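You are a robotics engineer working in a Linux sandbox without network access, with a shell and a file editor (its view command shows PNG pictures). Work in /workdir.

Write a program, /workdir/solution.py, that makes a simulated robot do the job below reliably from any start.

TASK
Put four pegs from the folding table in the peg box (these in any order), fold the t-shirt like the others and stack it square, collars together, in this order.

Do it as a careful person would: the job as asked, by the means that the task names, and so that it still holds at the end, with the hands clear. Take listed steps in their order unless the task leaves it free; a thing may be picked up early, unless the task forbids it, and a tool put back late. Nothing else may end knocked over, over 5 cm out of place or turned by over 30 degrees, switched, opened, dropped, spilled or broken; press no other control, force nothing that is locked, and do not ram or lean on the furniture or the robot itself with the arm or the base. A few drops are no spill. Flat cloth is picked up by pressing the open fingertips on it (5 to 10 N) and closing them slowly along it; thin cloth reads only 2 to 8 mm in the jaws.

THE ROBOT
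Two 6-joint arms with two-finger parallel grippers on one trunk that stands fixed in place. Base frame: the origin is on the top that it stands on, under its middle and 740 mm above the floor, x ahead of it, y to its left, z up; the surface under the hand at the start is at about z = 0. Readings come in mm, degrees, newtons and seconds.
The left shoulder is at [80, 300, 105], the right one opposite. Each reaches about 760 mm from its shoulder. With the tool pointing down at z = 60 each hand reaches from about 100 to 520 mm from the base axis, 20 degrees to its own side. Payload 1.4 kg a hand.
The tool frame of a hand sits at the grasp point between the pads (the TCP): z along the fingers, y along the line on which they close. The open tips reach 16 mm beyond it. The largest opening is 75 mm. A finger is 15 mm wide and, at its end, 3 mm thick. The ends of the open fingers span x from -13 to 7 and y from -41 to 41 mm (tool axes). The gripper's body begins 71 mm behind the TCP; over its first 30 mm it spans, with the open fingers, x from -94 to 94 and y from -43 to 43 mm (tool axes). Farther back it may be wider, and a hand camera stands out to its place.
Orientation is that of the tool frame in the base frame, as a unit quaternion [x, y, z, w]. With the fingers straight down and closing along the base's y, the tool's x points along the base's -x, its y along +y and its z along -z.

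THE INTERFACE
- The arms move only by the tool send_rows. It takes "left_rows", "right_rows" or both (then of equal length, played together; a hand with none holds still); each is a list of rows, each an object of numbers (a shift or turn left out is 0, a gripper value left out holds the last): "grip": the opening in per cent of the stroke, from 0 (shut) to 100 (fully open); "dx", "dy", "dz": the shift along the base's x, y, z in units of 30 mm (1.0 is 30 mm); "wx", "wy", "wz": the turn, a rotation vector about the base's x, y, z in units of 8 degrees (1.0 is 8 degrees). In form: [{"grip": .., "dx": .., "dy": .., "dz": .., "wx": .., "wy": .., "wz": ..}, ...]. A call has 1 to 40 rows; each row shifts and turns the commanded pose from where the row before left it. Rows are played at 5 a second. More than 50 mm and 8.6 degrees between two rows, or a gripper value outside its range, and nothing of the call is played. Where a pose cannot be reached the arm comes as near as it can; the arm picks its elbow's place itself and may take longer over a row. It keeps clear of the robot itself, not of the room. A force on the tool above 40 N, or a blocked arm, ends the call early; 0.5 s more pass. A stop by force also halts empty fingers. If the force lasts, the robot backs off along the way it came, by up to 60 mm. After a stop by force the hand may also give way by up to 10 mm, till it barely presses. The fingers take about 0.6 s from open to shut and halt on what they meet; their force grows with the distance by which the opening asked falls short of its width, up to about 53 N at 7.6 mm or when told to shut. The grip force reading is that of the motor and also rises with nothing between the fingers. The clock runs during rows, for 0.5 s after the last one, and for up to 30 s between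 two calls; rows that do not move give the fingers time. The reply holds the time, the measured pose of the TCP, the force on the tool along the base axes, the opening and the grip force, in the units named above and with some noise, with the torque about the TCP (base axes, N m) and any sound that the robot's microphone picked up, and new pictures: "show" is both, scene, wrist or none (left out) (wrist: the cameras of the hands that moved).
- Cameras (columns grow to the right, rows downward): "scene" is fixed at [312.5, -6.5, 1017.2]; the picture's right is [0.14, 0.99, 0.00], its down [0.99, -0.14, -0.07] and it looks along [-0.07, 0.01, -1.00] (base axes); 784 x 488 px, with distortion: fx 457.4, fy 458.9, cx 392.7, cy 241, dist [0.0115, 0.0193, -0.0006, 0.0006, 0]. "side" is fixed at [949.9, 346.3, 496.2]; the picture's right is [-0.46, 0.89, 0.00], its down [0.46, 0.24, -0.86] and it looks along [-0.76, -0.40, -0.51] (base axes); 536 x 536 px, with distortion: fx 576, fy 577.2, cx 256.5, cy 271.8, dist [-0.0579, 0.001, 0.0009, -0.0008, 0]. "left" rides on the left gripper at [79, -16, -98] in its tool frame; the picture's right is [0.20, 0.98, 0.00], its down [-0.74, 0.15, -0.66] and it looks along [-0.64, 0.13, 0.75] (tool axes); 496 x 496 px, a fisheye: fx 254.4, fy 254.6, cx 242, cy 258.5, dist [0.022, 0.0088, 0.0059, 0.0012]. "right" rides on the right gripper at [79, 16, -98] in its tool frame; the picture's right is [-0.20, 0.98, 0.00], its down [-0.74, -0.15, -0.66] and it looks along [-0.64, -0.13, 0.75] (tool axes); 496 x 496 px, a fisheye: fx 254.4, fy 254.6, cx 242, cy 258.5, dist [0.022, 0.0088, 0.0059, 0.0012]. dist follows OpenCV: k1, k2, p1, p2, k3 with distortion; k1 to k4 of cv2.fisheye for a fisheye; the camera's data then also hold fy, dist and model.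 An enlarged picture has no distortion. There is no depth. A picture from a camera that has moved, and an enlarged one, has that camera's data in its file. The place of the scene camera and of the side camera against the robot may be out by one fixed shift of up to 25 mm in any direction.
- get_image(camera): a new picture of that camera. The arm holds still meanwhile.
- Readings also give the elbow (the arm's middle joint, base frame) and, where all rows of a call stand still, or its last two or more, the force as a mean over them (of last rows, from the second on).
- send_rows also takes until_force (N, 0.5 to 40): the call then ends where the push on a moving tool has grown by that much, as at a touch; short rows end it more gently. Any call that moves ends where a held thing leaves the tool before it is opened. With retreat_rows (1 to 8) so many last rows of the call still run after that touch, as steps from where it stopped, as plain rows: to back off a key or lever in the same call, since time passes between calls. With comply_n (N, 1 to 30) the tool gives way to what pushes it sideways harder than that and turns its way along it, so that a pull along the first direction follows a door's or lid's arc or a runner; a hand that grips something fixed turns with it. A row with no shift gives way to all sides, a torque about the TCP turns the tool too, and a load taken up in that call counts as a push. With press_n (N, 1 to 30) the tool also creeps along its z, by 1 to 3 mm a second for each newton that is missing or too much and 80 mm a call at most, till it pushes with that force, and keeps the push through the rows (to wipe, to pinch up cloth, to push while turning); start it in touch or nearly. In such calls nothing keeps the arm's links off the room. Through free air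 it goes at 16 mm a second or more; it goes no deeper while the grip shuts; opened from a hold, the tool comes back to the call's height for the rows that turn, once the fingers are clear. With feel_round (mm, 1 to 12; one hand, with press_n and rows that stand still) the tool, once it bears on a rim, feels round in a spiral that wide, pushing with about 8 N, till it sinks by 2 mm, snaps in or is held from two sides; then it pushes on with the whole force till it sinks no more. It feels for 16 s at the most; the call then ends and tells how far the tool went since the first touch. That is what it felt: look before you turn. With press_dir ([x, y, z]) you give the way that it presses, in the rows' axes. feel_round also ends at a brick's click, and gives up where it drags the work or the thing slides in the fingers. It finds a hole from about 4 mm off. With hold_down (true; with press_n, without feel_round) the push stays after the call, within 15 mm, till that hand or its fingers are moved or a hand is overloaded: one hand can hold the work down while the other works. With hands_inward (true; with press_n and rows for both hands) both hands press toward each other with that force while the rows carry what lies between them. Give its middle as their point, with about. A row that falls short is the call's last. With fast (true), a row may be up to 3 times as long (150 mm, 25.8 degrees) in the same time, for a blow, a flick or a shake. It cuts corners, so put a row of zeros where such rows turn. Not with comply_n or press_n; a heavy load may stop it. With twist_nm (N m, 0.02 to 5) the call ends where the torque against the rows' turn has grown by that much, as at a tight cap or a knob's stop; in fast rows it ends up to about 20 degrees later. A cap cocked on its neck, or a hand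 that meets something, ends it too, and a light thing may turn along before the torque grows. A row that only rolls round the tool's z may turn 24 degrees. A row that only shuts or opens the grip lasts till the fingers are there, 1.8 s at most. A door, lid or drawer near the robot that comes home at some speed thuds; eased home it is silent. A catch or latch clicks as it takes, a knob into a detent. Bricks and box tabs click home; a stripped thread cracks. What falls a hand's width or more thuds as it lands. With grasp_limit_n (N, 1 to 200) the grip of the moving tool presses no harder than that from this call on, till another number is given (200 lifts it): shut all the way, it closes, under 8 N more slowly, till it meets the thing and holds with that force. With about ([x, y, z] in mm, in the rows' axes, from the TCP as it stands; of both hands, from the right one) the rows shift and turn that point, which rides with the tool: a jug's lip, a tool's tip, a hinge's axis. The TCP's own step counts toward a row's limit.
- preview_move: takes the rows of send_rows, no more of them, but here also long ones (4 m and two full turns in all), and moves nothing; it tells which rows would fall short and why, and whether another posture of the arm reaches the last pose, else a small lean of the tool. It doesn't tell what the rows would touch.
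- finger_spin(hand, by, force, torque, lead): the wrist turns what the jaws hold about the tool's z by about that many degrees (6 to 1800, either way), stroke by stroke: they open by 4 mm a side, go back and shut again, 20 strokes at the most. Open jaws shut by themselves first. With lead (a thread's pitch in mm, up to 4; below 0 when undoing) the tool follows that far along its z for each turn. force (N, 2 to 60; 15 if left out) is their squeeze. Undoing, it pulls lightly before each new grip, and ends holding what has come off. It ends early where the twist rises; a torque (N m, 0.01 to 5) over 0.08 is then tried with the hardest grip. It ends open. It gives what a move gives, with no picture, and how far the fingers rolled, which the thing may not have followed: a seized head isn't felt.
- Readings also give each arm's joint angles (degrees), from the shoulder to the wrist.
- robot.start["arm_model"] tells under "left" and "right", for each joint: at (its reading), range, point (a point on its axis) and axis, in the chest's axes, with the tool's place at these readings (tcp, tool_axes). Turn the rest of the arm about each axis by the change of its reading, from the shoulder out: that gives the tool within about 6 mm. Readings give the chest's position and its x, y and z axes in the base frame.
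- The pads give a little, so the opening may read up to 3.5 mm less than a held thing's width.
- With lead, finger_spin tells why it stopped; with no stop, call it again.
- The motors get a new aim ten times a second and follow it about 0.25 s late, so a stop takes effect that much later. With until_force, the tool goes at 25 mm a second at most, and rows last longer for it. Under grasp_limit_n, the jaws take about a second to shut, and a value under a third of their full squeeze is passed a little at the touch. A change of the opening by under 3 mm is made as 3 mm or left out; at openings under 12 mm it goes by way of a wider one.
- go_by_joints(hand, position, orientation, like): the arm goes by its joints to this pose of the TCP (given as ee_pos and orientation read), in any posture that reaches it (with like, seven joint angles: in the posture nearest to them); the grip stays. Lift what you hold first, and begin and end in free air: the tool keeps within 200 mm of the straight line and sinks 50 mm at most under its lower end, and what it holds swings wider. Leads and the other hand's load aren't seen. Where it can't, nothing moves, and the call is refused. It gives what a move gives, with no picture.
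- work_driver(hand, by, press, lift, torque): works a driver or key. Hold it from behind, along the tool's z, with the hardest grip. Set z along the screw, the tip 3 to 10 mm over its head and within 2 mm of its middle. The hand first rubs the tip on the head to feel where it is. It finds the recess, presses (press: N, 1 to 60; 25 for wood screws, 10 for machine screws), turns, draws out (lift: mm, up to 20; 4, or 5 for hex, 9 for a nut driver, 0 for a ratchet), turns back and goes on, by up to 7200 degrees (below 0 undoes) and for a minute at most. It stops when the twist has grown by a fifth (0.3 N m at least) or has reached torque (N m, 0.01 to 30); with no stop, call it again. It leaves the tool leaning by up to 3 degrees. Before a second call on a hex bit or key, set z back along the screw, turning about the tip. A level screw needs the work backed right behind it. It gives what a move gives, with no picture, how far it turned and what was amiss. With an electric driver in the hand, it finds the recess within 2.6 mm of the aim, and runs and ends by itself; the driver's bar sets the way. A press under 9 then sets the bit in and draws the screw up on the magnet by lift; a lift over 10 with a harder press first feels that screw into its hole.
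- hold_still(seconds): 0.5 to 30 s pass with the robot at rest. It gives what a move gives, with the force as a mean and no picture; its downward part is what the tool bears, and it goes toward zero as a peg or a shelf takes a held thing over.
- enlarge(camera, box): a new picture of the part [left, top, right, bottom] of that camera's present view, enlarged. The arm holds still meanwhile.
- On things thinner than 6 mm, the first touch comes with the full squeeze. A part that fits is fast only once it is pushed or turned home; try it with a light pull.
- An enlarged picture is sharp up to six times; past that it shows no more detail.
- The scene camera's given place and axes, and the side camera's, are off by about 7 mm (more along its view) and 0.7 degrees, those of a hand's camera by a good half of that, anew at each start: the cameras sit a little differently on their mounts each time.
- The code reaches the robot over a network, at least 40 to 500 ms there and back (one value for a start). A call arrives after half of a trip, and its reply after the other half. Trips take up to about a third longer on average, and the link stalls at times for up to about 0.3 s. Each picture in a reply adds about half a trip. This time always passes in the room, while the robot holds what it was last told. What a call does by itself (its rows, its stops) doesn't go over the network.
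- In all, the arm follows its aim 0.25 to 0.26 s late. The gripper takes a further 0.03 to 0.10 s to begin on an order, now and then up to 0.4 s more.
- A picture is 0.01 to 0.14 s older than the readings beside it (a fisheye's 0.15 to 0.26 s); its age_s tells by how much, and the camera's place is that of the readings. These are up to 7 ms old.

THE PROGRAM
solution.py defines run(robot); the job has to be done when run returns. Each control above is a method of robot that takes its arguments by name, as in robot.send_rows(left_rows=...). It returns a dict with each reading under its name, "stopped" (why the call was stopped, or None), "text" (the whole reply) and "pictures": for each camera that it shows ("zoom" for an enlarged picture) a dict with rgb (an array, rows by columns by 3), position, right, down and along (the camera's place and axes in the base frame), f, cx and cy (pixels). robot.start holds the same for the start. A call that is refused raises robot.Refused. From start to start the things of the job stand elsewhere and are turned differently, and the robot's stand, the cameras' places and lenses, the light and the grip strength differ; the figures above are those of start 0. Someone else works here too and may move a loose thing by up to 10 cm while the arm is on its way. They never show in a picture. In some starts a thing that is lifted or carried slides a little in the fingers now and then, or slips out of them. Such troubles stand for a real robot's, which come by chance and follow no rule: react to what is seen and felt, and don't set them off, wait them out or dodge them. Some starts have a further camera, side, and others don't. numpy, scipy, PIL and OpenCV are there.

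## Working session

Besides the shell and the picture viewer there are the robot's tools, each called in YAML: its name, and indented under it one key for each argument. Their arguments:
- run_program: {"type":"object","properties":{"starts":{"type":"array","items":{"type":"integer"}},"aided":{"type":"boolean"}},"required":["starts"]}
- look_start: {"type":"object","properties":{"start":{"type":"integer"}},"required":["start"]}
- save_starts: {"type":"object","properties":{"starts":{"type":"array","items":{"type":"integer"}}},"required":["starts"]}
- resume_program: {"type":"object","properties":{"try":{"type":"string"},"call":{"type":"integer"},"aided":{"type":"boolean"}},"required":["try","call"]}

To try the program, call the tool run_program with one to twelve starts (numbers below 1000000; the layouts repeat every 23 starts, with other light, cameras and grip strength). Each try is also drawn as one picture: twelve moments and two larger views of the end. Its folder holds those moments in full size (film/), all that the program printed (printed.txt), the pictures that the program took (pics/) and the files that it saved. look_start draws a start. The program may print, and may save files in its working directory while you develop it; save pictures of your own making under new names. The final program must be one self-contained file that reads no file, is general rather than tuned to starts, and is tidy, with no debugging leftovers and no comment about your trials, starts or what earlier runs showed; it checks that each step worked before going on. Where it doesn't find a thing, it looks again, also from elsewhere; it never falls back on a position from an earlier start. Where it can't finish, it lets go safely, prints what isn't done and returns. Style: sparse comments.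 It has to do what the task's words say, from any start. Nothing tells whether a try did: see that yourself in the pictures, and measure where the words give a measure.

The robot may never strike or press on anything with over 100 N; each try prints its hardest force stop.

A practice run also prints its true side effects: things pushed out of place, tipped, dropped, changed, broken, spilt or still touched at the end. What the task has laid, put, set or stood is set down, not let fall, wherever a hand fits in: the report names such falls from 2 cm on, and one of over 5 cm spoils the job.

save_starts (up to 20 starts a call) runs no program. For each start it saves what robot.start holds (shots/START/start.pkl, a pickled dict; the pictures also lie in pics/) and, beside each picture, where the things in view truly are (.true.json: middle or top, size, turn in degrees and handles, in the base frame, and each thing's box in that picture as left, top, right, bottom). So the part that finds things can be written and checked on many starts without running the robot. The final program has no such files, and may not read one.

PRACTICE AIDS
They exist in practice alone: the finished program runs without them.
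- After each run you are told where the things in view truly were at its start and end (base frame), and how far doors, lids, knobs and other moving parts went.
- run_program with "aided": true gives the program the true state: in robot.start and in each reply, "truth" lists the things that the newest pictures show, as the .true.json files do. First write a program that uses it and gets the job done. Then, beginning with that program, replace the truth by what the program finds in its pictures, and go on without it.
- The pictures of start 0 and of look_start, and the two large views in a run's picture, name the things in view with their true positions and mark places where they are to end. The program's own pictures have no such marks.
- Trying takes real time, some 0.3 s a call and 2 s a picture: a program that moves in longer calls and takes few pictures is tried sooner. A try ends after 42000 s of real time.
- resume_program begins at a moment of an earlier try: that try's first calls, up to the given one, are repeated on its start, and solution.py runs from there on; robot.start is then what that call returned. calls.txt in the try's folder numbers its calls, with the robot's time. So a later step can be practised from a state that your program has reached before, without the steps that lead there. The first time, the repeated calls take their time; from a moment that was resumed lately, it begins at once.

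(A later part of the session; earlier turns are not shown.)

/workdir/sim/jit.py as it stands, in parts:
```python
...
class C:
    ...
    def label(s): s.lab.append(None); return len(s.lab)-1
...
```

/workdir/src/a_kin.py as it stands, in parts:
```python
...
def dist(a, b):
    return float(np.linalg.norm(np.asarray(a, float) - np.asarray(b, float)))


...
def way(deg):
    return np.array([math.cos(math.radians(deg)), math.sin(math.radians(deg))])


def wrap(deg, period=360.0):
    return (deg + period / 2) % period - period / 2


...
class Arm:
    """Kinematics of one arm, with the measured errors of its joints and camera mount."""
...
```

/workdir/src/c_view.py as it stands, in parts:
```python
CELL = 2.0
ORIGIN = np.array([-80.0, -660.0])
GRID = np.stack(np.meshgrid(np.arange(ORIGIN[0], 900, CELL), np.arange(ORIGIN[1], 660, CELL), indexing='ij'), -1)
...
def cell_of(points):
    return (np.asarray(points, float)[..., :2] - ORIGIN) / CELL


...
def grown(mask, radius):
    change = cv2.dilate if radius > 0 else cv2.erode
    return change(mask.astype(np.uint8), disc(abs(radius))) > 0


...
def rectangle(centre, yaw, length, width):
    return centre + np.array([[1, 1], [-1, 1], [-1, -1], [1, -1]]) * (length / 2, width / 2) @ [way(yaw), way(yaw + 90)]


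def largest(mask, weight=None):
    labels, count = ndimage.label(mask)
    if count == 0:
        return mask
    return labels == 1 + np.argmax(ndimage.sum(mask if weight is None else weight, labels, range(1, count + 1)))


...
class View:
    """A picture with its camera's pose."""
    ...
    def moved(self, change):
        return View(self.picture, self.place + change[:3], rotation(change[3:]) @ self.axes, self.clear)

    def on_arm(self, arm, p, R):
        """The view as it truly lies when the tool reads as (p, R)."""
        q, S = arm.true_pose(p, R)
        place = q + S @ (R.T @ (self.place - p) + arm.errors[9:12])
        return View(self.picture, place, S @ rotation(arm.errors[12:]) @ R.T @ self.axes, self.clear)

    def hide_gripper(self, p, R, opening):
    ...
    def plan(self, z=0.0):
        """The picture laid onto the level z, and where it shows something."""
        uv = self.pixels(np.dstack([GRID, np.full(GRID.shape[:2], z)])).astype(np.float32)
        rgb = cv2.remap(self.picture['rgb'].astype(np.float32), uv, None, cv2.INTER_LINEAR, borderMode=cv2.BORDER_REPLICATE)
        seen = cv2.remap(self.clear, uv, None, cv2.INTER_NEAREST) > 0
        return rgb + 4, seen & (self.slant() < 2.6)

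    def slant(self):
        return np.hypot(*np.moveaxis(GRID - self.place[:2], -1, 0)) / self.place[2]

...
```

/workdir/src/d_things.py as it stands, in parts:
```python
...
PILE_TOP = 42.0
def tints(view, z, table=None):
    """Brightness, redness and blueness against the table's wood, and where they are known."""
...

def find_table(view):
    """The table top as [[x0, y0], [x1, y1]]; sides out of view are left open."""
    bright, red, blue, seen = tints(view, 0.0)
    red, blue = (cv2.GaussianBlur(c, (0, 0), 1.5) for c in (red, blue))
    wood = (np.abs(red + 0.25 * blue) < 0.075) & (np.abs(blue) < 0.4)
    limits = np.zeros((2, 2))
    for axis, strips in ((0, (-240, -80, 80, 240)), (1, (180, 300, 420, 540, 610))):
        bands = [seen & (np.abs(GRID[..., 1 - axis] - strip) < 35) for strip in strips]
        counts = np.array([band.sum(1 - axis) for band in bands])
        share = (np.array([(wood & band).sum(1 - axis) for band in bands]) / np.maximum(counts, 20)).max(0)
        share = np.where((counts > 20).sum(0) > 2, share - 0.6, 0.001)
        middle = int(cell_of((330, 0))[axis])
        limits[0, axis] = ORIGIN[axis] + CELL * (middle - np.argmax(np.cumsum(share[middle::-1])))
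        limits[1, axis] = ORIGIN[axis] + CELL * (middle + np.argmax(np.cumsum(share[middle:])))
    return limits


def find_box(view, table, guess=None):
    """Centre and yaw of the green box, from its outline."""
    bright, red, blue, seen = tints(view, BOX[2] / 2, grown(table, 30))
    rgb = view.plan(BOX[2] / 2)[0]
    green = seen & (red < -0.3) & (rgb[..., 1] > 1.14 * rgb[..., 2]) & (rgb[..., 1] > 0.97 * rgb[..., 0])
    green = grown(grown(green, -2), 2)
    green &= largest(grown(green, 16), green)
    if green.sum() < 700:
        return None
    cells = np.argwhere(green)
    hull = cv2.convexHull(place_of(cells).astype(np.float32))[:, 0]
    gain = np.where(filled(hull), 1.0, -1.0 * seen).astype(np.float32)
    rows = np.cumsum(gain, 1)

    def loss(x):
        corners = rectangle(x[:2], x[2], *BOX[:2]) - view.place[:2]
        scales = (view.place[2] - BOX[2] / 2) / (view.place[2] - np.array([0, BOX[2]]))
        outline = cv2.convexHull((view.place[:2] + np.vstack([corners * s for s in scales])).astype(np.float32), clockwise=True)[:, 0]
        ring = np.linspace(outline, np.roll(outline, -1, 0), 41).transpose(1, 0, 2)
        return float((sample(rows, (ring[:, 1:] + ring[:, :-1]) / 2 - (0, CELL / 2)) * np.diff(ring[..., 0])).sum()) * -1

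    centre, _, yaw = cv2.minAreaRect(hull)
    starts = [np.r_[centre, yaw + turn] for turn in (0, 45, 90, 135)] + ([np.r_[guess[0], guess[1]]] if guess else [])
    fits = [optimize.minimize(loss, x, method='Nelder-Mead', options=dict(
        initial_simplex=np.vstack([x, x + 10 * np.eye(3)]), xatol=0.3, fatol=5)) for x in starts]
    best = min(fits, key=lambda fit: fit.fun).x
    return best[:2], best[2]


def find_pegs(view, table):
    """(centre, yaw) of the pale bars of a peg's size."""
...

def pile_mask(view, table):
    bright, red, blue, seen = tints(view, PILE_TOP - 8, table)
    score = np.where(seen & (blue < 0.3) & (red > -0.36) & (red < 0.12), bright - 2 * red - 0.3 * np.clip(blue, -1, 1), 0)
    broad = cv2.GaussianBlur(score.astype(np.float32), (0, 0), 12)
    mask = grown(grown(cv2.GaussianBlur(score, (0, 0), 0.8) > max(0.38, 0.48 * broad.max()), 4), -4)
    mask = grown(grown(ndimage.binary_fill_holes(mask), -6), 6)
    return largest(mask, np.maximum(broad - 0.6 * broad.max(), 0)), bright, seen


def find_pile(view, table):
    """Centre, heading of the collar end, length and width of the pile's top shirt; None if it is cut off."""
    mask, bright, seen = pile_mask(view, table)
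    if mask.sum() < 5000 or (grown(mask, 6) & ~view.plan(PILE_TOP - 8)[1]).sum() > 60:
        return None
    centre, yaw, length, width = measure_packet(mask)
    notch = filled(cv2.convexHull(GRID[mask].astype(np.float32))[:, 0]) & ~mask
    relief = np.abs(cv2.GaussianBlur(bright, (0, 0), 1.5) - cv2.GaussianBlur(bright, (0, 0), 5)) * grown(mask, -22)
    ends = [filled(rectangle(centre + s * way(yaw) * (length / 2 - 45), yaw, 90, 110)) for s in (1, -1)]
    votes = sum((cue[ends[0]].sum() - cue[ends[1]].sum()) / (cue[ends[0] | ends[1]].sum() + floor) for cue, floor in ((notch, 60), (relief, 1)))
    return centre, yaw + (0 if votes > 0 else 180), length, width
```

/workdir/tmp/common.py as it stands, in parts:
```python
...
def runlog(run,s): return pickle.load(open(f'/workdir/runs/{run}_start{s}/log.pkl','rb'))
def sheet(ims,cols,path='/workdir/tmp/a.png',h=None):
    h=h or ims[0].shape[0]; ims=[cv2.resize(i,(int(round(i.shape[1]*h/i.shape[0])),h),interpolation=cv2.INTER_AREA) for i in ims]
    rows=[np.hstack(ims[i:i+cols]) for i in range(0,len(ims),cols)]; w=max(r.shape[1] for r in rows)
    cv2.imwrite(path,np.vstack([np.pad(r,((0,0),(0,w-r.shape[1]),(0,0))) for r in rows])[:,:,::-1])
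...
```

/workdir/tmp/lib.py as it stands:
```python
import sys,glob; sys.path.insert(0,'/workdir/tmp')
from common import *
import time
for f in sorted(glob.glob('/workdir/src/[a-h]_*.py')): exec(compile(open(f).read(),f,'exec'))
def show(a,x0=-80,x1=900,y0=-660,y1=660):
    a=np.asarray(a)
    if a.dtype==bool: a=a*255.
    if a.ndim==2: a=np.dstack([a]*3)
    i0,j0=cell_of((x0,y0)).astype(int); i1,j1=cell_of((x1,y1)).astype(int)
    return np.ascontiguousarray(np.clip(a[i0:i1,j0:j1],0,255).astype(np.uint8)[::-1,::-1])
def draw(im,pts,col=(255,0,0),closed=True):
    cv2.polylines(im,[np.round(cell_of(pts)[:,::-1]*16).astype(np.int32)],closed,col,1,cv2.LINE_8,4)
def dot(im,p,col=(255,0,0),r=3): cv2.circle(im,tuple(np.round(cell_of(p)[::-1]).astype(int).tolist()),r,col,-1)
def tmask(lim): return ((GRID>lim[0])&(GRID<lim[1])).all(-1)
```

```bash
cd /workdir && cat > tmp/v2.py <<'EOF'
from lib import *
def view_of(r,cam):
    p=r['pictures'][cam if cam in r['pictures'] else 'zoom']
    v=View(p)
    if cam=='scene': return v.moved(r['scene_error'])
    a=Arm(cam); a.errors=r['errors'][cam]; v.hide_gripper(*r['reading'][cam],r['widths'][cam]); return v.on_arm(a,*r['reading'][cam])
if __name__=='__main__':
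  ims=[]
  for s in (0,3,4,13,19,21):
    st,L=runlog('007',s)
    k=[i for i,l in enumerate(L) if l[0]=='note' and l[1][0]=='pile'][-1]; pile=L[k][1][2]
    n,kw,r=L[k-1]; v=view_of(r,kw['camera']); im=np.clip(v.plan(34)[0],0,255).astype(np.uint8).copy()
    draw(im,rectangle(*pile)); c=pile[0]
    ims.append(label(cv2.resize(show(im,c[0]-170,c[0]+170,c[1]-170,c[1]+170),(400,400)),s))
    t=[t for t in st['truth'] if 'yellow' in t['name']]; print(s,np.round(pile[0]),np.round(pile[1:]),t and (t[0]['centre'],t[0]['size'],t[0]['yaw']))
  for s in (0,3,4,13,19,21):
    st,L=runlog('007',s)
    n,kw,r=[l for l in L if l[0]=='get_image' and l[1]['camera']=='scene'][1]
    v=view_of(r,'scene'); im=np.clip(v.plan(8)[0],0,255).astype(np.uint8).copy()
    for p,rr in (((0,0),50),((60,300),35),((60,-300),35)): draw(im,np.array([np.array(p)+rr*way(a) for a in range(0,360,20)]))
    ims.append(label(cv2.resize(show(im,-80,300,-380,380),(800,400)),s))
  sheet(ims[:6],6,'/workdir/tmp/a.png',300); sheet(ims[6:],3,'/workdir/tmp/b.png',300)
  cv2.imwrite('/workdir/tmp/a.png',np.vstack([cv2.imread('/workdir/tmp/a.png'),cv2.imread('/workdir/tmp/b.png')]))
EOF
cd tmp && python3 v2.py
```

```text
0 [451. 339.] [175. 217. 179.] ([452.0, 347.0, 31.0], [189.0, 229.0, 21.0], 84.0)
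3 [351. 293.] [166. 217. 180.] ([361.0, 296.0, 31.0], [189.0, 229.0, 21.0], 74.0)
4 [ 681. -120.] [ 72. 215. 178.] ([681.0, -121.0, 31.0], [189.0, 229.0, 21.0], -20.0)
13 [356. 247.] [180. 218. 157.] ([367.0, 257.0, 31.0], [189.0, 229.0, 21.0], 86.0)
19 [ 720. -138.] [103. 215. 178.] ([720.0, -133.0, 31.0], [189.0, 229.0, 21.0], 11.0)
21 [465. 270.] [201. 218. 181.] ([469.0, 274.0, 31.0], [189.0, 229.0, 21.0], 111.0)
```

View /workdir/tmp/a.png

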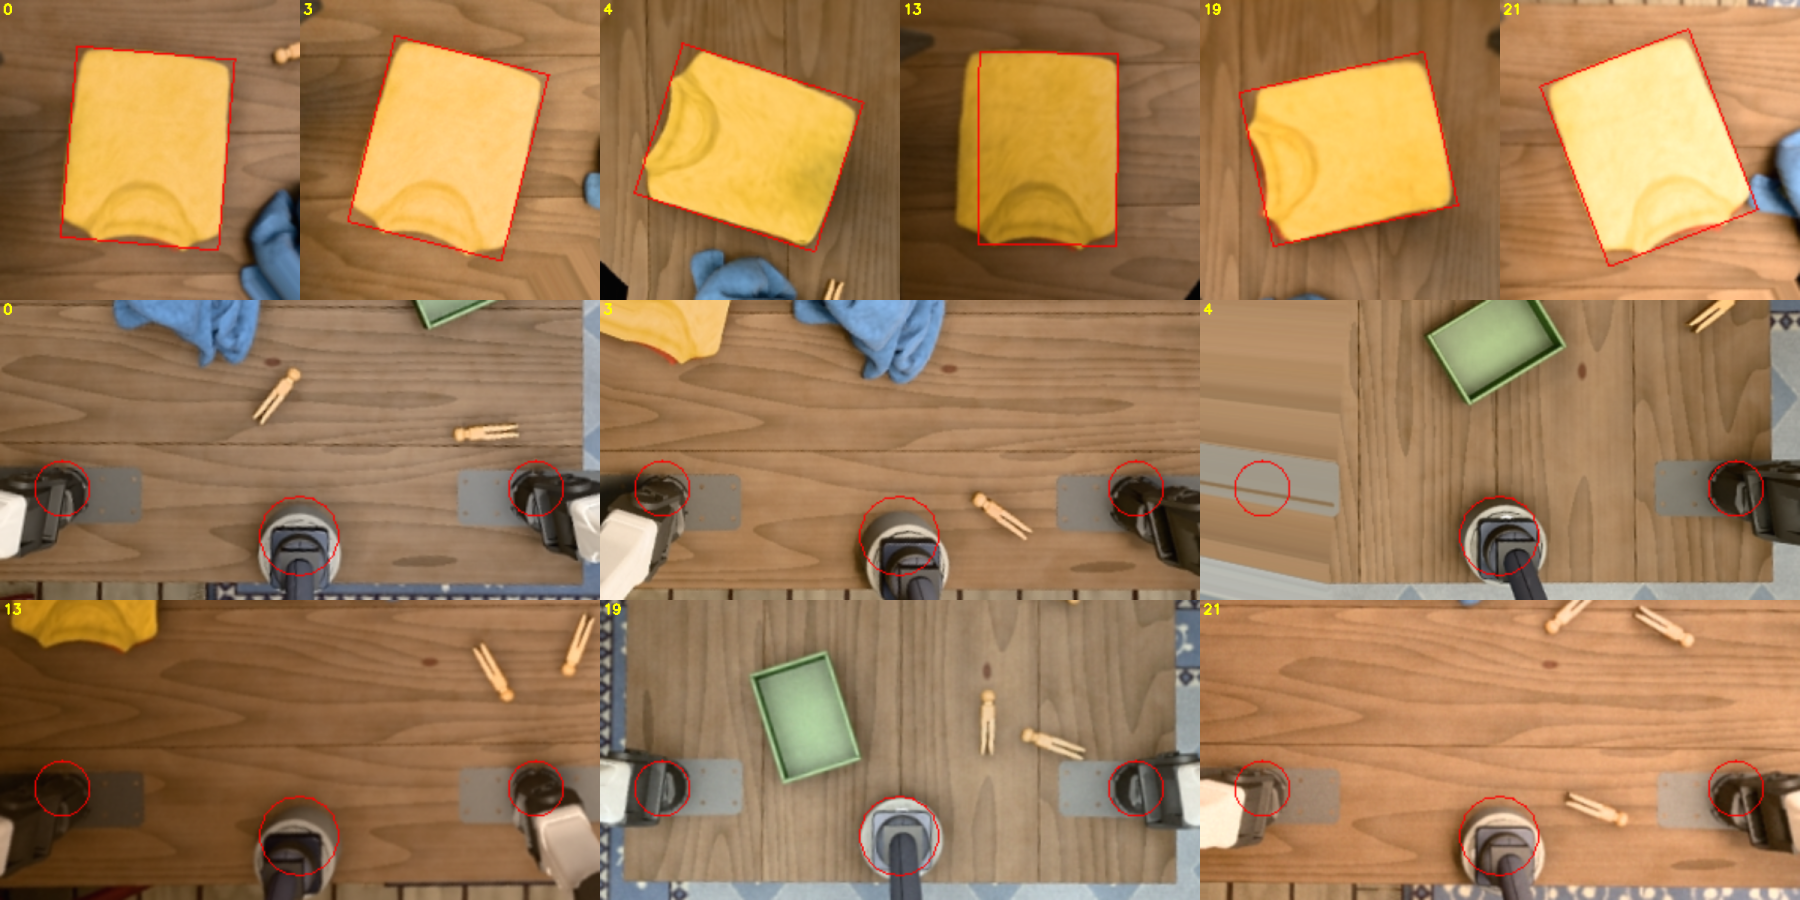

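```bash
cd /workdir/tmp && cat > v3.py <<'EOF'
from v2 import *
import glob
ims=[]
for d in sorted(glob.glob('/workdir/runs/007_*')):
    s=int(d.split('start')[1]); st,L=runlog('007',s)
    n,kw,r=[l for l in L if l[0]=='get_image' and l[1]['camera']=='scene'][1]
    v=view_of(r,'scene'); lim=find_table(v); T=tmask(lim)
    p=find_pile(v,T); q=[l[1][2] for l in L if l[0]=='note' and l[1][0]=='pile'][-1]
    print(s,lim.ravel(),p and np.round(np.r_[p[0],p[1:]]),q and np.round(np.r_[q[0],q[1:]]))
    im=np.clip(v.plan(0)[0]*v.plan(0)[1][...,None],0,255).astype(np.uint8).copy(); draw(im,np.array([lim[0],(lim[0,0],lim[1,1]),lim[1],(lim[1,0],lim[0,1])]))
    for c,y in find_pegs(v,T): draw(im,rectangle(c,y,90,26),(0,255,0))
    ims.append(label(show(im),s))
sheet(ims,4,h=350)
EOF
python3 v3.py
```

```text
0 [ -66. -360.  642.  658.] [447. 343. 174. 217. 179.] [451. 339. 175. 217. 179.]
1 [ -74. -358.  634.  426.] None [346. 359. 171. 234. 166.]
10 [ -58. -352.  898.  658.] None [ 711. -104.   80.  218.  181.]
13 [ -70. -558.  642.  332.] [355. 250. 180. 220. 162.] [356. 247. 180. 218. 157.]
16 [ -80. -344.  652.  394.] None None
19 [ -58. -354.  898.  360.] None [ 720. -138.  103.  215.  178.]
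21 [ -68. -464.  642.  658.] [462. 272. 201. 215. 177.] [465. 270. 201. 218. 181.]
22 [ -70. -348.  898.  358.] [667. -61. 121. 218. 177.] [674. -65. 121. 216. 179.]
3 [ -74. -460.  632.  658.] None [351. 293. 166. 217. 180.]
4 [ -60. -348.  898.  658.] [ 679. -118.   72.  219.  177.] [ 681. -120.   72.  215.  178.]
5 [ -80. -354.  656.  658.] None [414. 425. 202. 216. 180.]
8 [ -62. -346.  898.  658.] None [711. -68.  62. 217. 179.]
```

View /workdir/tmp/a.png

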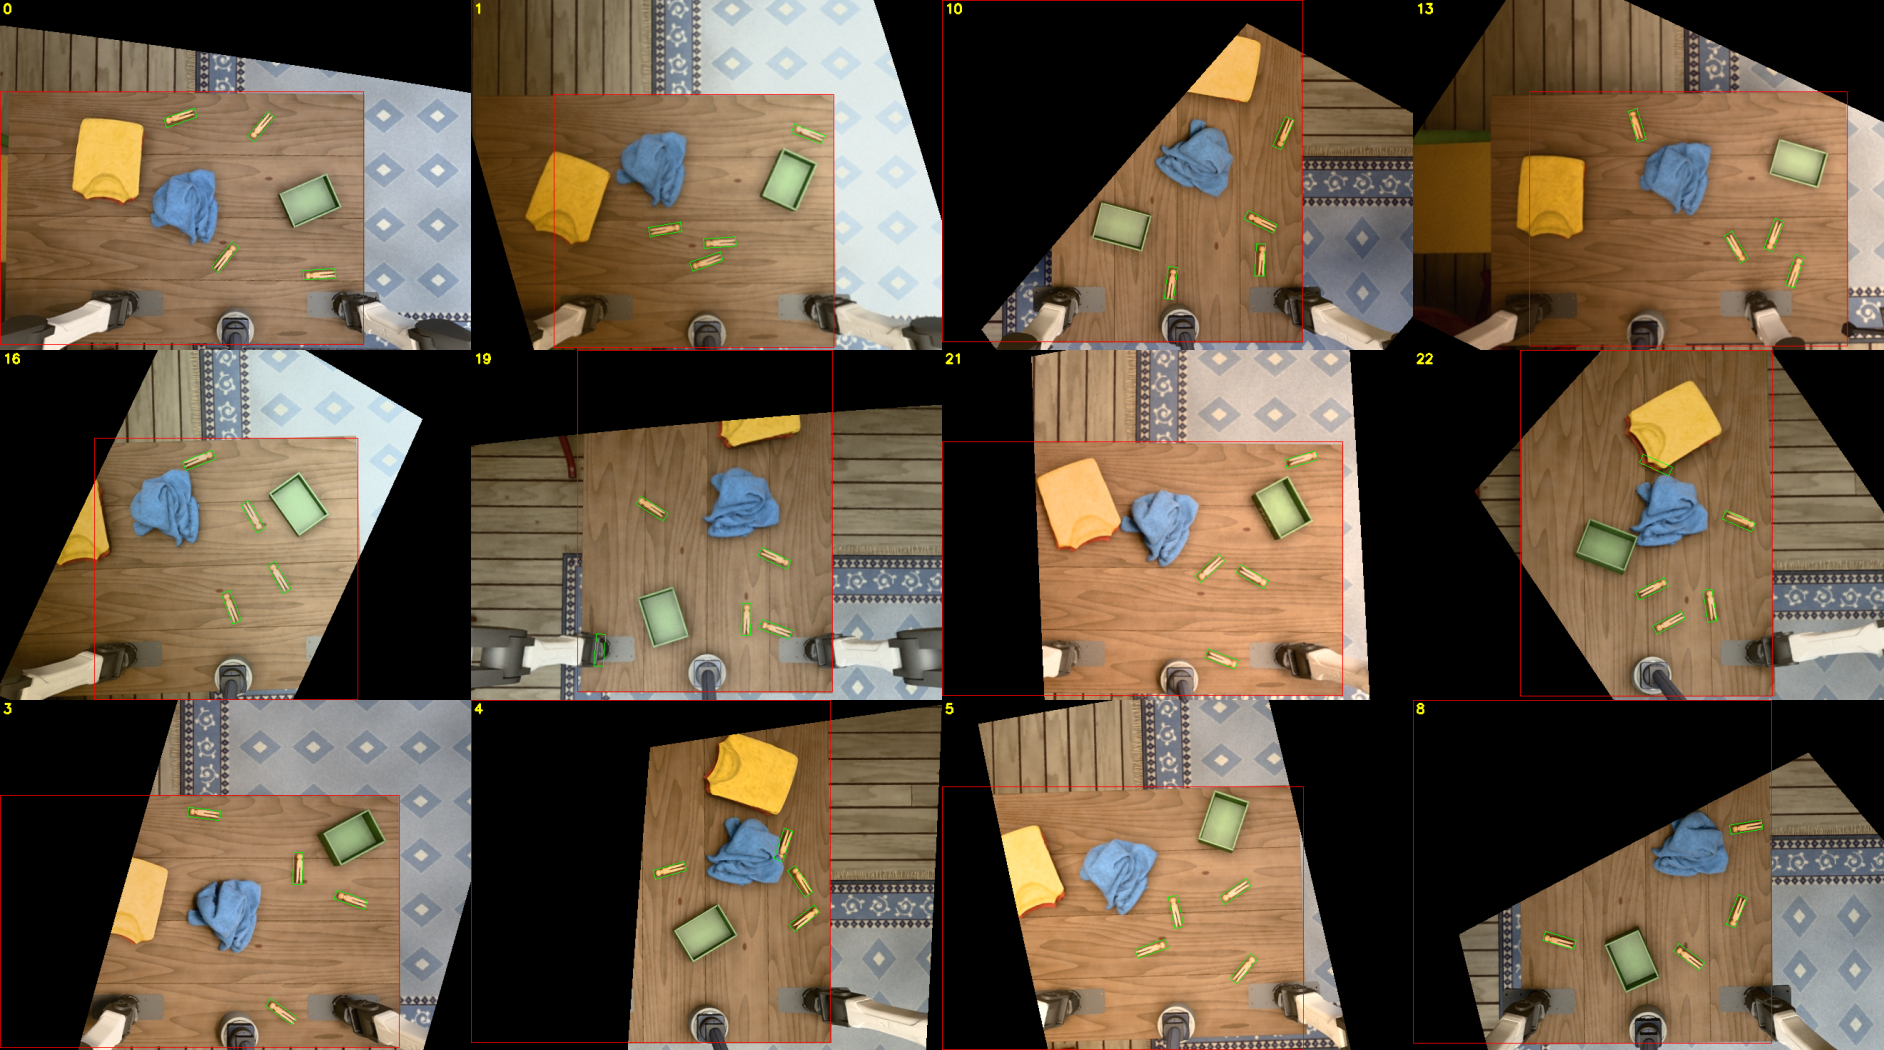

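```bash
cd /workdir/tmp && cat > v4.py <<'EOF'
from common import *
import glob
ims=[]
for s in (0,2,3,5,6,9,11,13,14,16,21):
    st,L=runlog('005',s)
    z=[r['pictures']['zoom'] for n,k,r in L if n=='enlarge']
    if z: ims.append(label(cv2.resize(z[0]['rgb'],(480,int(480*z[0]['rgb'].shape[0]/z[0]['rgb'].shape[1]))),s)); print(s,z[0]['rgb'].shape)
sheet(ims,4,h=450)
EOF
python3 v4.py
```

```text
0 (488, 784, 3)
2 (488, 784, 3)
3 (488, 784, 3)
5 (488, 784, 3)
6 (488, 784, 3)
9 (488, 784, 3)
13 (488, 784, 3)
14 (488, 784, 3)
16 (488, 784, 3)
21 (488, 784, 3)
```

View /workdir/tmp/a.png

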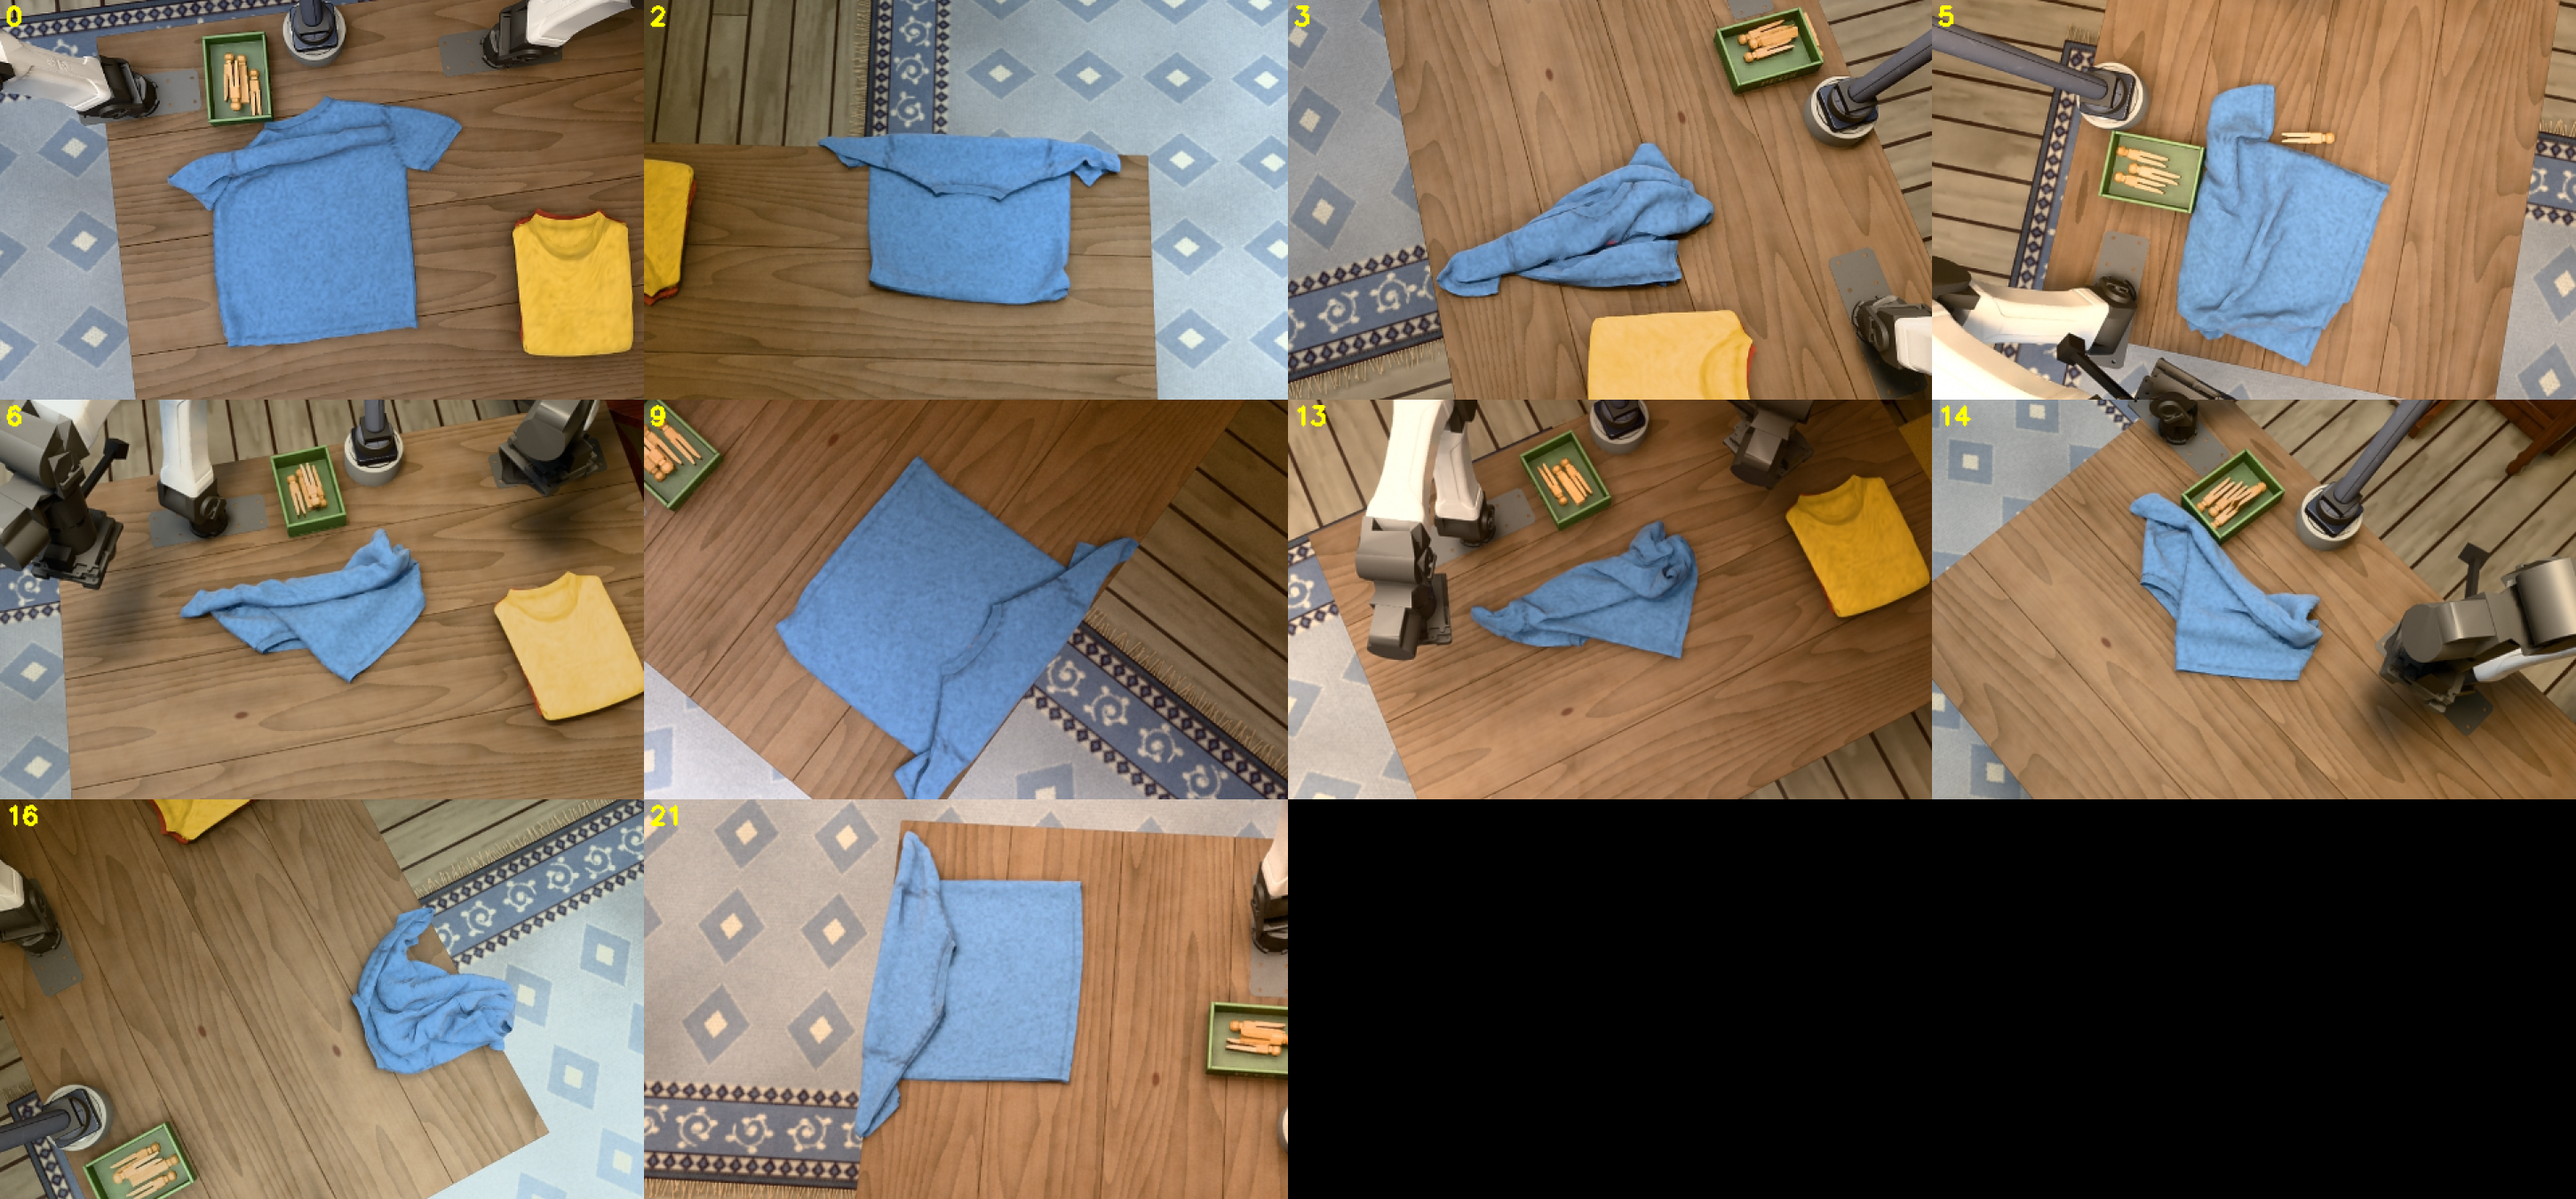

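```bash
cd /workdir && python3 - <<'EOF'
import re
p='src/d_things.py'; s=open(p).read()
old=s[s.index('def find_table'):s.index('def find_box')]
new='''def find_table(views):
    """The table top as [[x0, y0], [x1, y1]]; sides out of view are left open."""
    wood, seen = np.zeros((2, *GRID.shape[:2]), bool)
    for view in views:
        _, red, blue, shown = tints(view, 0.0)
        red, blue = (cv2.GaussianBlur(c, (0, 0), 1.5) for c in (red, blue))
        shown &= ~seen & (view.slant() < 1.6)
        wood |= shown & (np.abs(red + 0.25 * blue) < 0.075) & (np.abs(blue) < 0.4)
        seen |= shown
    limits = np.zeros((2, 2))
    for axis, strips in ((0, (-240, -80, 80, 240)), (1, (180, 300, 420, 540, 610))):
        bands = [seen & (np.abs(GRID[..., 1 - axis] - strip) < 35) for strip in strips]
        counts = np.array([band.sum(1 - axis) for band in bands])
        share = (np.array([(wood & band).sum(1 - axis) for band in bands]) / np.maximum(counts, 20)).max(0)
        share = np.where((counts > 20).sum(0) > 2, share - 0.6, 0.001)
        middle = int(cell_of((330, 0))[axis])
        limits[0, axis] = ORIGIN[axis] + CELL * (middle - np.argmax(np.cumsum(share[middle::-1])))
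        limits[1, axis] = ORIGIN[axis] + CELL * (middle + np.argmax(np.cumsum(share[middle:])))
    return limits


'''
s=s.replace(old,new)
s=s.replace("    return best[:2], best[2]\n","    return best[:2], best[2] if guess is None else guess[1] + wrap(best[2] - guess[1], 180)\n")
old=s[s.index('def pile_mask'):s.index('def find_pile')]
new='''def pile_mask(view, table):
    bright, red, blue, seen = tints(view, PILE_TOP - 8)
    score = np.where(seen & (blue < 0.3) & (red > -0.36) & (red < 0.12), bright - 2 * red - 0.3 * np.clip(blue, -1, 1), 0)
    broad = cv2.GaussianBlur((score * table).astype(np.float32), (0, 0), 12)
    mask = (cv2.GaussianBlur(score, (0, 0), 0.8) > max(0.38, 0.48 * broad.max())) & grown(table, 60)
    mask = grown(grown(ndimage.binary_fill_holes(grown(grown(mask, 4), -4)), -6), 6)
    return largest(mask, np.maximum(broad - 0.6 * broad.max(), 0)), bright, seen


'''
s=s.replace(old,new)
s=s.replace("(grown(mask, 6) & ~view.plan(PILE_TOP - 8)[1]).sum() > 60","(grown(mask, 6) & ~seen).sum() > 60")
open(p,'w').write(s)
EOF
cat > tmp/v3.py <<'EOF'
from v2 import *
import glob
ims=[]
for d in sorted(glob.glob('/workdir/runs/007_*')):
    s=int(d.split('start')[1]); st,L=runlog('007',s)
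    n,kw,r=[l for l in L if l[0]=='get_image' and l[1]['camera']=='scene'][1]
    v=view_of(r,'scene')
    k=[i for i,l in enumerate(L) if l[0]=='note' and l[1][0]=='calibration'][0]
    W=[view_of(dict(l[2],errors=r['errors']),l[1]['camera']) for l in L[:k] if l[0]=='get_image' and l[1]['camera']!='scene']
    lim=find_table([v]+W); T=tmask(lim)
    P=[(l[1][1],view_of(L[i-1][2],L[i-1][1]['camera'])) for i,l in enumerate(L) if l[0]=='note' and l[1][0]=='pile']
    P=[(p,find_pile(w,T)) for p,w in P[:3]]
    print(s,find_table([v]).ravel(),lim.ravel(),[(np.round(p),q and np.round(np.r_[q[0],q[1:]])) for p,q in P])
EOF
cd tmp; python3 v3.py | sed 's/array//g; s/\. / /g'; grep -v '^  #' ../runs/007_start16/log.txt | grep pile | head -8
```

```text
0 [ -66 -360  642  658.] [ -66 -360  642  658.] [(([449., 343.]), ([451., 340., 175., 217., 179.]))]
1 [ -74 -358  634  426.] [ -74 -358  634  426.] [(([ 461., -278.]), None), (([ 394., -222.]), None), (([ 465., -106.]), None)]
10 [ -58 -352  898  658.] [ -58 -352  898  352.] [(([ 709., -108.]), ([ 711., -104.,   80.,  218.,  181.]))]
13 [ -70 -558  642  332.] [ -70 -558  642  332.] [(([ 299., -388.]), None), (([ 125., -247.]), None), (([ 198., -493.]), None)]
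16 [ -80 -344  652  394.] [ -80 -348  652  490.] [(([ 462., -177.]), None), (([ 464., -172.]), None), (([ 604., -103.]), None)]
19 [ -58 -354  898  360.] [ -58 -354  898  360.] [(([ 717., -139.]), ([ 720., -138.,  103.,  215.,  178.]))]
21 [ -68 -464  642  658.] [ -68 -464  642  658.] [(([463., 272.]), ([465., 270., 201., 218., 181.]))]
22 [ -70 -348  898  358.] [ -70 -348  898  358.] [(([668., -63.]), ([674., -65., 121., 216., 179.]))]
3 [ -74 -460  632  658.] [ -74 -460  632  658.] [(([348., 294.]), ([351., 293., 166., 217., 180.]))]
4 [ -60 -348  898  658.] [ -60 -348  898  354.] [(([ 679., -120.]), ([ 681., -120.,   72.,  215.,  178.]))]
5 [ -80 -354  656  658.] [ -80 -354  656  658.] [(([411., 431.]), ([414., 425., 202., 216., 180.]))]
8 [ -62 -346  898  658.] [ -62 -346  898  356.] [(([710., -73.]), ([711., -68.,  62., 217., 179.]))]
pile [462.3, -176.7] None
pile [463.9, -171.7] None
pile [604.3, -102.7] None
pile [462.4, -170.4] None
pile [300.0, -200.0] None
pile [467.4, -173.5] None
pile [300.0, 200.0] None
pile [635.4, 49.5] None
```

```bash
cd /workdir/tmp && cat > v5.py <<'EOF'
from v2 import *
import glob
ims=[]
def sc(v,T):
    b,red,blue,seen=tints(v,34.)
    y=cv2.GaussianBlur((-(red+0.25*blue)).astype(np.float32),(0,0),1)
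    im=np.dstack([128+400*y,128+400*y,128+400*y]); im[blue>0.15]*=(0.5,0.5,1); im[red<-0.36]*=(0.5,1,0.5)
    return show(im*seen[...,None])
for s in (1,13,16,21,5,0):
    st,L=runlog('007',s)
    n,kw,r=[l for l in L if l[0]=='get_image' and l[1]['camera']=='scene'][1]
    v=view_of(r,'scene'); ims.append(label(sc(v,None),s))
for s in (1,13,16,21,5,0):
    st,L=runlog('007',s)
    P=[view_of(L[i-1][2],L[i-1][1]['camera']) for i,l in enumerate(L) if l[0]=='note' and l[1][0]=='pile' and (s!=16 or dist(l[1][1],(430,420))<120)]
    ims.append(label(sc(P[-1],None),s))
sheet(ims,4,h=330)
EOF
python3 v5.py
```

```text
(no output)
```

View /workdir/tmp/a.png

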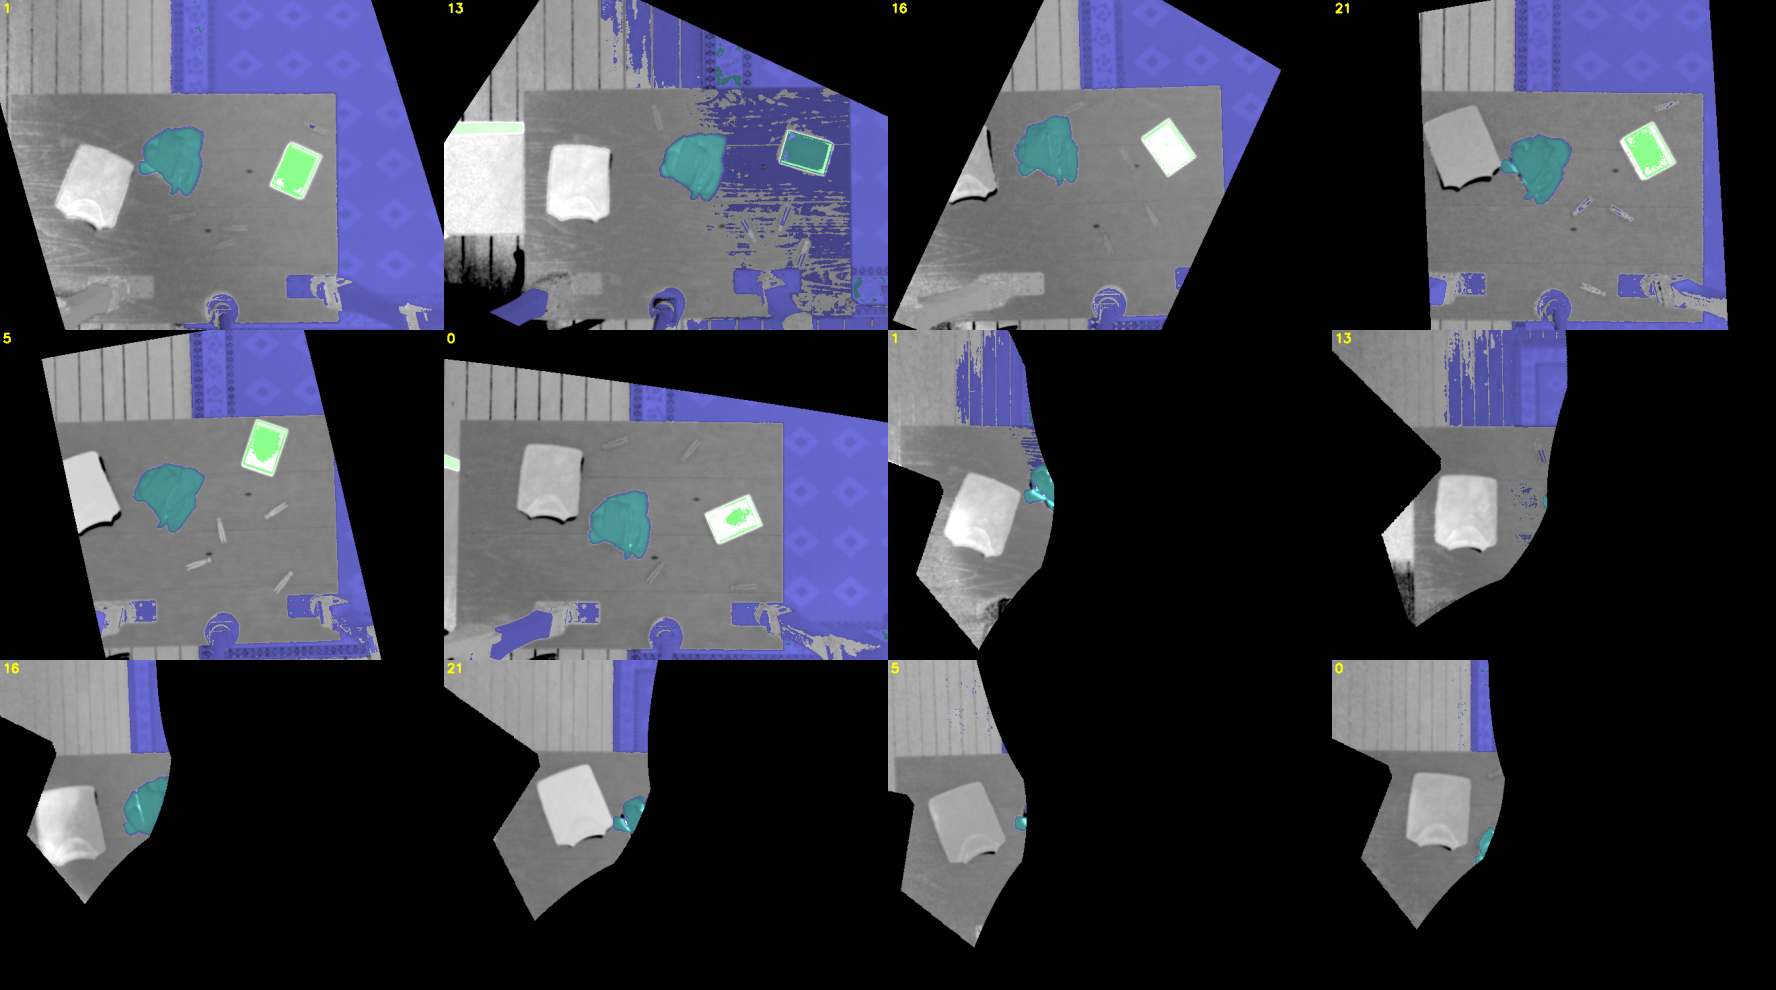

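```bash
cd /workdir && python3 - <<'EOF'
p='src/d_things.py'; s=open(p).read()
s=s.replace("wood |= shown & (np.abs(red + 0.25 * blue) < 0.075) & (np.abs(blue) < 0.4)","wood |= shown & (np.abs(red + 0.25 * np.maximum(blue, -0.45)) < 0.085) & (blue < 0.4)")
old=s[s.index('def pile_mask'):s.index('def find_pile')]
new='''def pile_mask(view, table):
    bright, red, blue, seen = tints(view, PILE_TOP - 8)
    rgb = view.plan(PILE_TOP - 8)[0]
    warm = seen & (rgb[..., 0] > 1.03 * rgb[..., 1]) & (rgb[..., 1] > 1.15 * rgb[..., 2]) & (red > -0.36)
    yellow = np.where(warm, -red - 0.25 * np.maximum(blue, -0.45), 0).astype(np.float32)
    broad = cv2.GaussianBlur(yellow * table, (0, 0), 14)
    mask = (cv2.GaussianBlur(yellow, (0, 0), 0.8) > max(0.06, 0.45 * broad.max())) & grown(table, 40)
    mask = grown(grown(ndimage.binary_fill_holes(grown(grown(mask, 4), -4)), -6), 6)
    return largest(mask, np.maximum(broad - 0.6 * broad.max(), 0)), bright, seen


'''
s=s.replace(old,new)
open(p,'w').write(s)
EOF
cat > tmp/v3.py <<'EOF'
from v2 import *
import glob
for d in sorted(glob.glob('/workdir/runs/007_*')):
    s=int(d.split('start')[1]); st,L=runlog('007',s)
    n,kw,r=[l for l in L if l[0]=='get_image' and l[1]['camera']=='scene'][1]
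    v=view_of(r,'scene')
    k=[i for i,l in enumerate(L) if l[0]=='note' and l[1][0]=='calibration'][0]
    W=[view_of(dict(l[2],errors=r['errors']),l[1]['camera']) for l in L[:k] if l[0]=='get_image' and l[1]['camera']!='scene']
    lim=find_table([v]+W); T=tmask(lim)
    masks=[pile_mask(w,T)[0] for w in [v]+W]
    spots=[GRID[m].mean(0) for m in sorted(masks,key=lambda m:abs(m.sum()-10000))[:2] if m.sum()>400]
    t=[t for t in st['truth'] if 'yellow' in t['name']][0]
    P=[find_pile(view_of(L[i-1][2],L[i-1][1]['camera']),T) for i,l in enumerate(L) if l[0]=='note' and l[1][0]=='pile' and dist(l[1][1],t['centre'][:2])<130]
    print(s,lim.ravel(),np.round(spots).ravel(),t['centre'][:2],[(q and np.round(np.r_[q[0],q[1:]])) for q in P[-2:]])
EOF
cd tmp; python3 v3.py | sed 's/array//g; s/\. / /g'
```

```text
0 [ -80 -360  644  658.] [450 343 420 364.] [452.0, 347.0] [([451., 341., 175., 220., 182.])]
1 [ -80 -358  636  534.] [346 378 631 192.] [358.0, 371.0] [([350., 376., 160., 221., 182.])]
10 [ -60 -354  898  362.] [ 708 -108  708  -84.] [706.0, -101.0] [([ 711., -105.,   80.,  218.,  179.])]
13 [ -74 -558  898  658.] [685  47 356 260.] [367.0, 257.0] [None, ([357., 258., 179., 222., 182.])]
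16 [ -80 -348  654  658.] [413 448 644 245.] [429.0, 423.0] [None]
19 [ -60 -358  898  658.] [ 717 -140  363  451.] [720.0, -133.0] [([ 720., -138.,  103.,  215.,  179.])]
21 [ -80 -464  642  658.] [464 273 561 225.] [469.0, 274.0] [([465., 271., 201., 220., 182.])]
22 [ -72 -350  898  658.] [669 -63 672 -68.] [681.0, -71.0] [([674., -66., 121., 216., 181.])]
3 [ -76 -460  632  658.] [350 294 350 293.] [361.0, 296.0] [([351., 294., 166., 219., 181.])]
4 [ -62 -350  898  658.] [ 679 -121  678 -124.] [681.0, -121.0] [([ 682., -121.,   72.,  217.,  178.])]
5 [ -80 -354  656  658.] [409 427 642 246.] [424.0, 407.0] [([414., 426., 202., 218., 181.])]
8 [ -62 -346  898  658.] [709 -74 357 462.] [710.0, -77.0] [([710., -69.,  62., 219., 179.])]
```

```bash
cd /workdir && python3 - <<'EOF'
p='src/d_things.py'; s=open(p).read()
s=s.replace("wood |= shown & (np.abs(red + 0.25 * np.maximum(blue, -0.45)) < 0.085) & (blue < 0.4)","wood |= shown & np.where(blue < -0.3, (red > 0.02) & (red < 0.3), (np.abs(red + 0.25 * blue) < 0.07) & (blue < 0.4))")
open(p,'w').write(s)
EOF
cd tmp; python3 v3.py | sed 's/array//g; s/\. / /g'
```

```text
0 [ -66 -360  642  658.] [450 343 420 364.] [452.0, 347.0] [([451., 341., 175., 220., 182.])]
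1 [ -80 -358  634  658.] [351 374 382 358.] [358.0, 371.0] [([350., 376., 160., 221., 182.])]
10 [ -58 -350  898  362.] [ 708 -108  708  -84.] [706.0, -101.0] [([ 711., -105.,   80.,  218.,  179.])]
13 [ -68 -558  640  658.] [356 260 357 258.] [367.0, 257.0] [None, ([357., 258., 179., 222., 182.])]
16 [ -80 -348  652  658.] [413 448 643 244.] [429.0, 423.0] [None]
19 [ -58 -354  898  368.] [ 717 -140  703 -165.] [720.0, -133.0] [([ 720., -138.,  103.,  215.,  179.])]
21 [ -66 -462  642  658.] [464 273 561 225.] [469.0, 274.0] [([465., 271., 201., 220., 182.])]
22 [ -70 -348  898  658.] [669 -63 672 -68.] [681.0, -71.0] [([674., -66., 121., 216., 181.])]
3 [ -74 -460  630  658.] [350 294 350 293.] [361.0, 296.0] [([351., 294., 166., 219., 181.])]
4 [ -60 -348  898  526.] [ 679 -121  678 -124.] [681.0, -121.0] [([ 682., -121.,   72.,  217.,  178.])]
5 [ -60 -354  656  658.] [409 427 642 246.] [424.0, 407.0] [([414., 426., 202., 218., 181.])]
8 [ -62 -346  898  658.] [709 -74 357 462.] [710.0, -77.0] [([710., -69.,  62., 219., 179.])]
```

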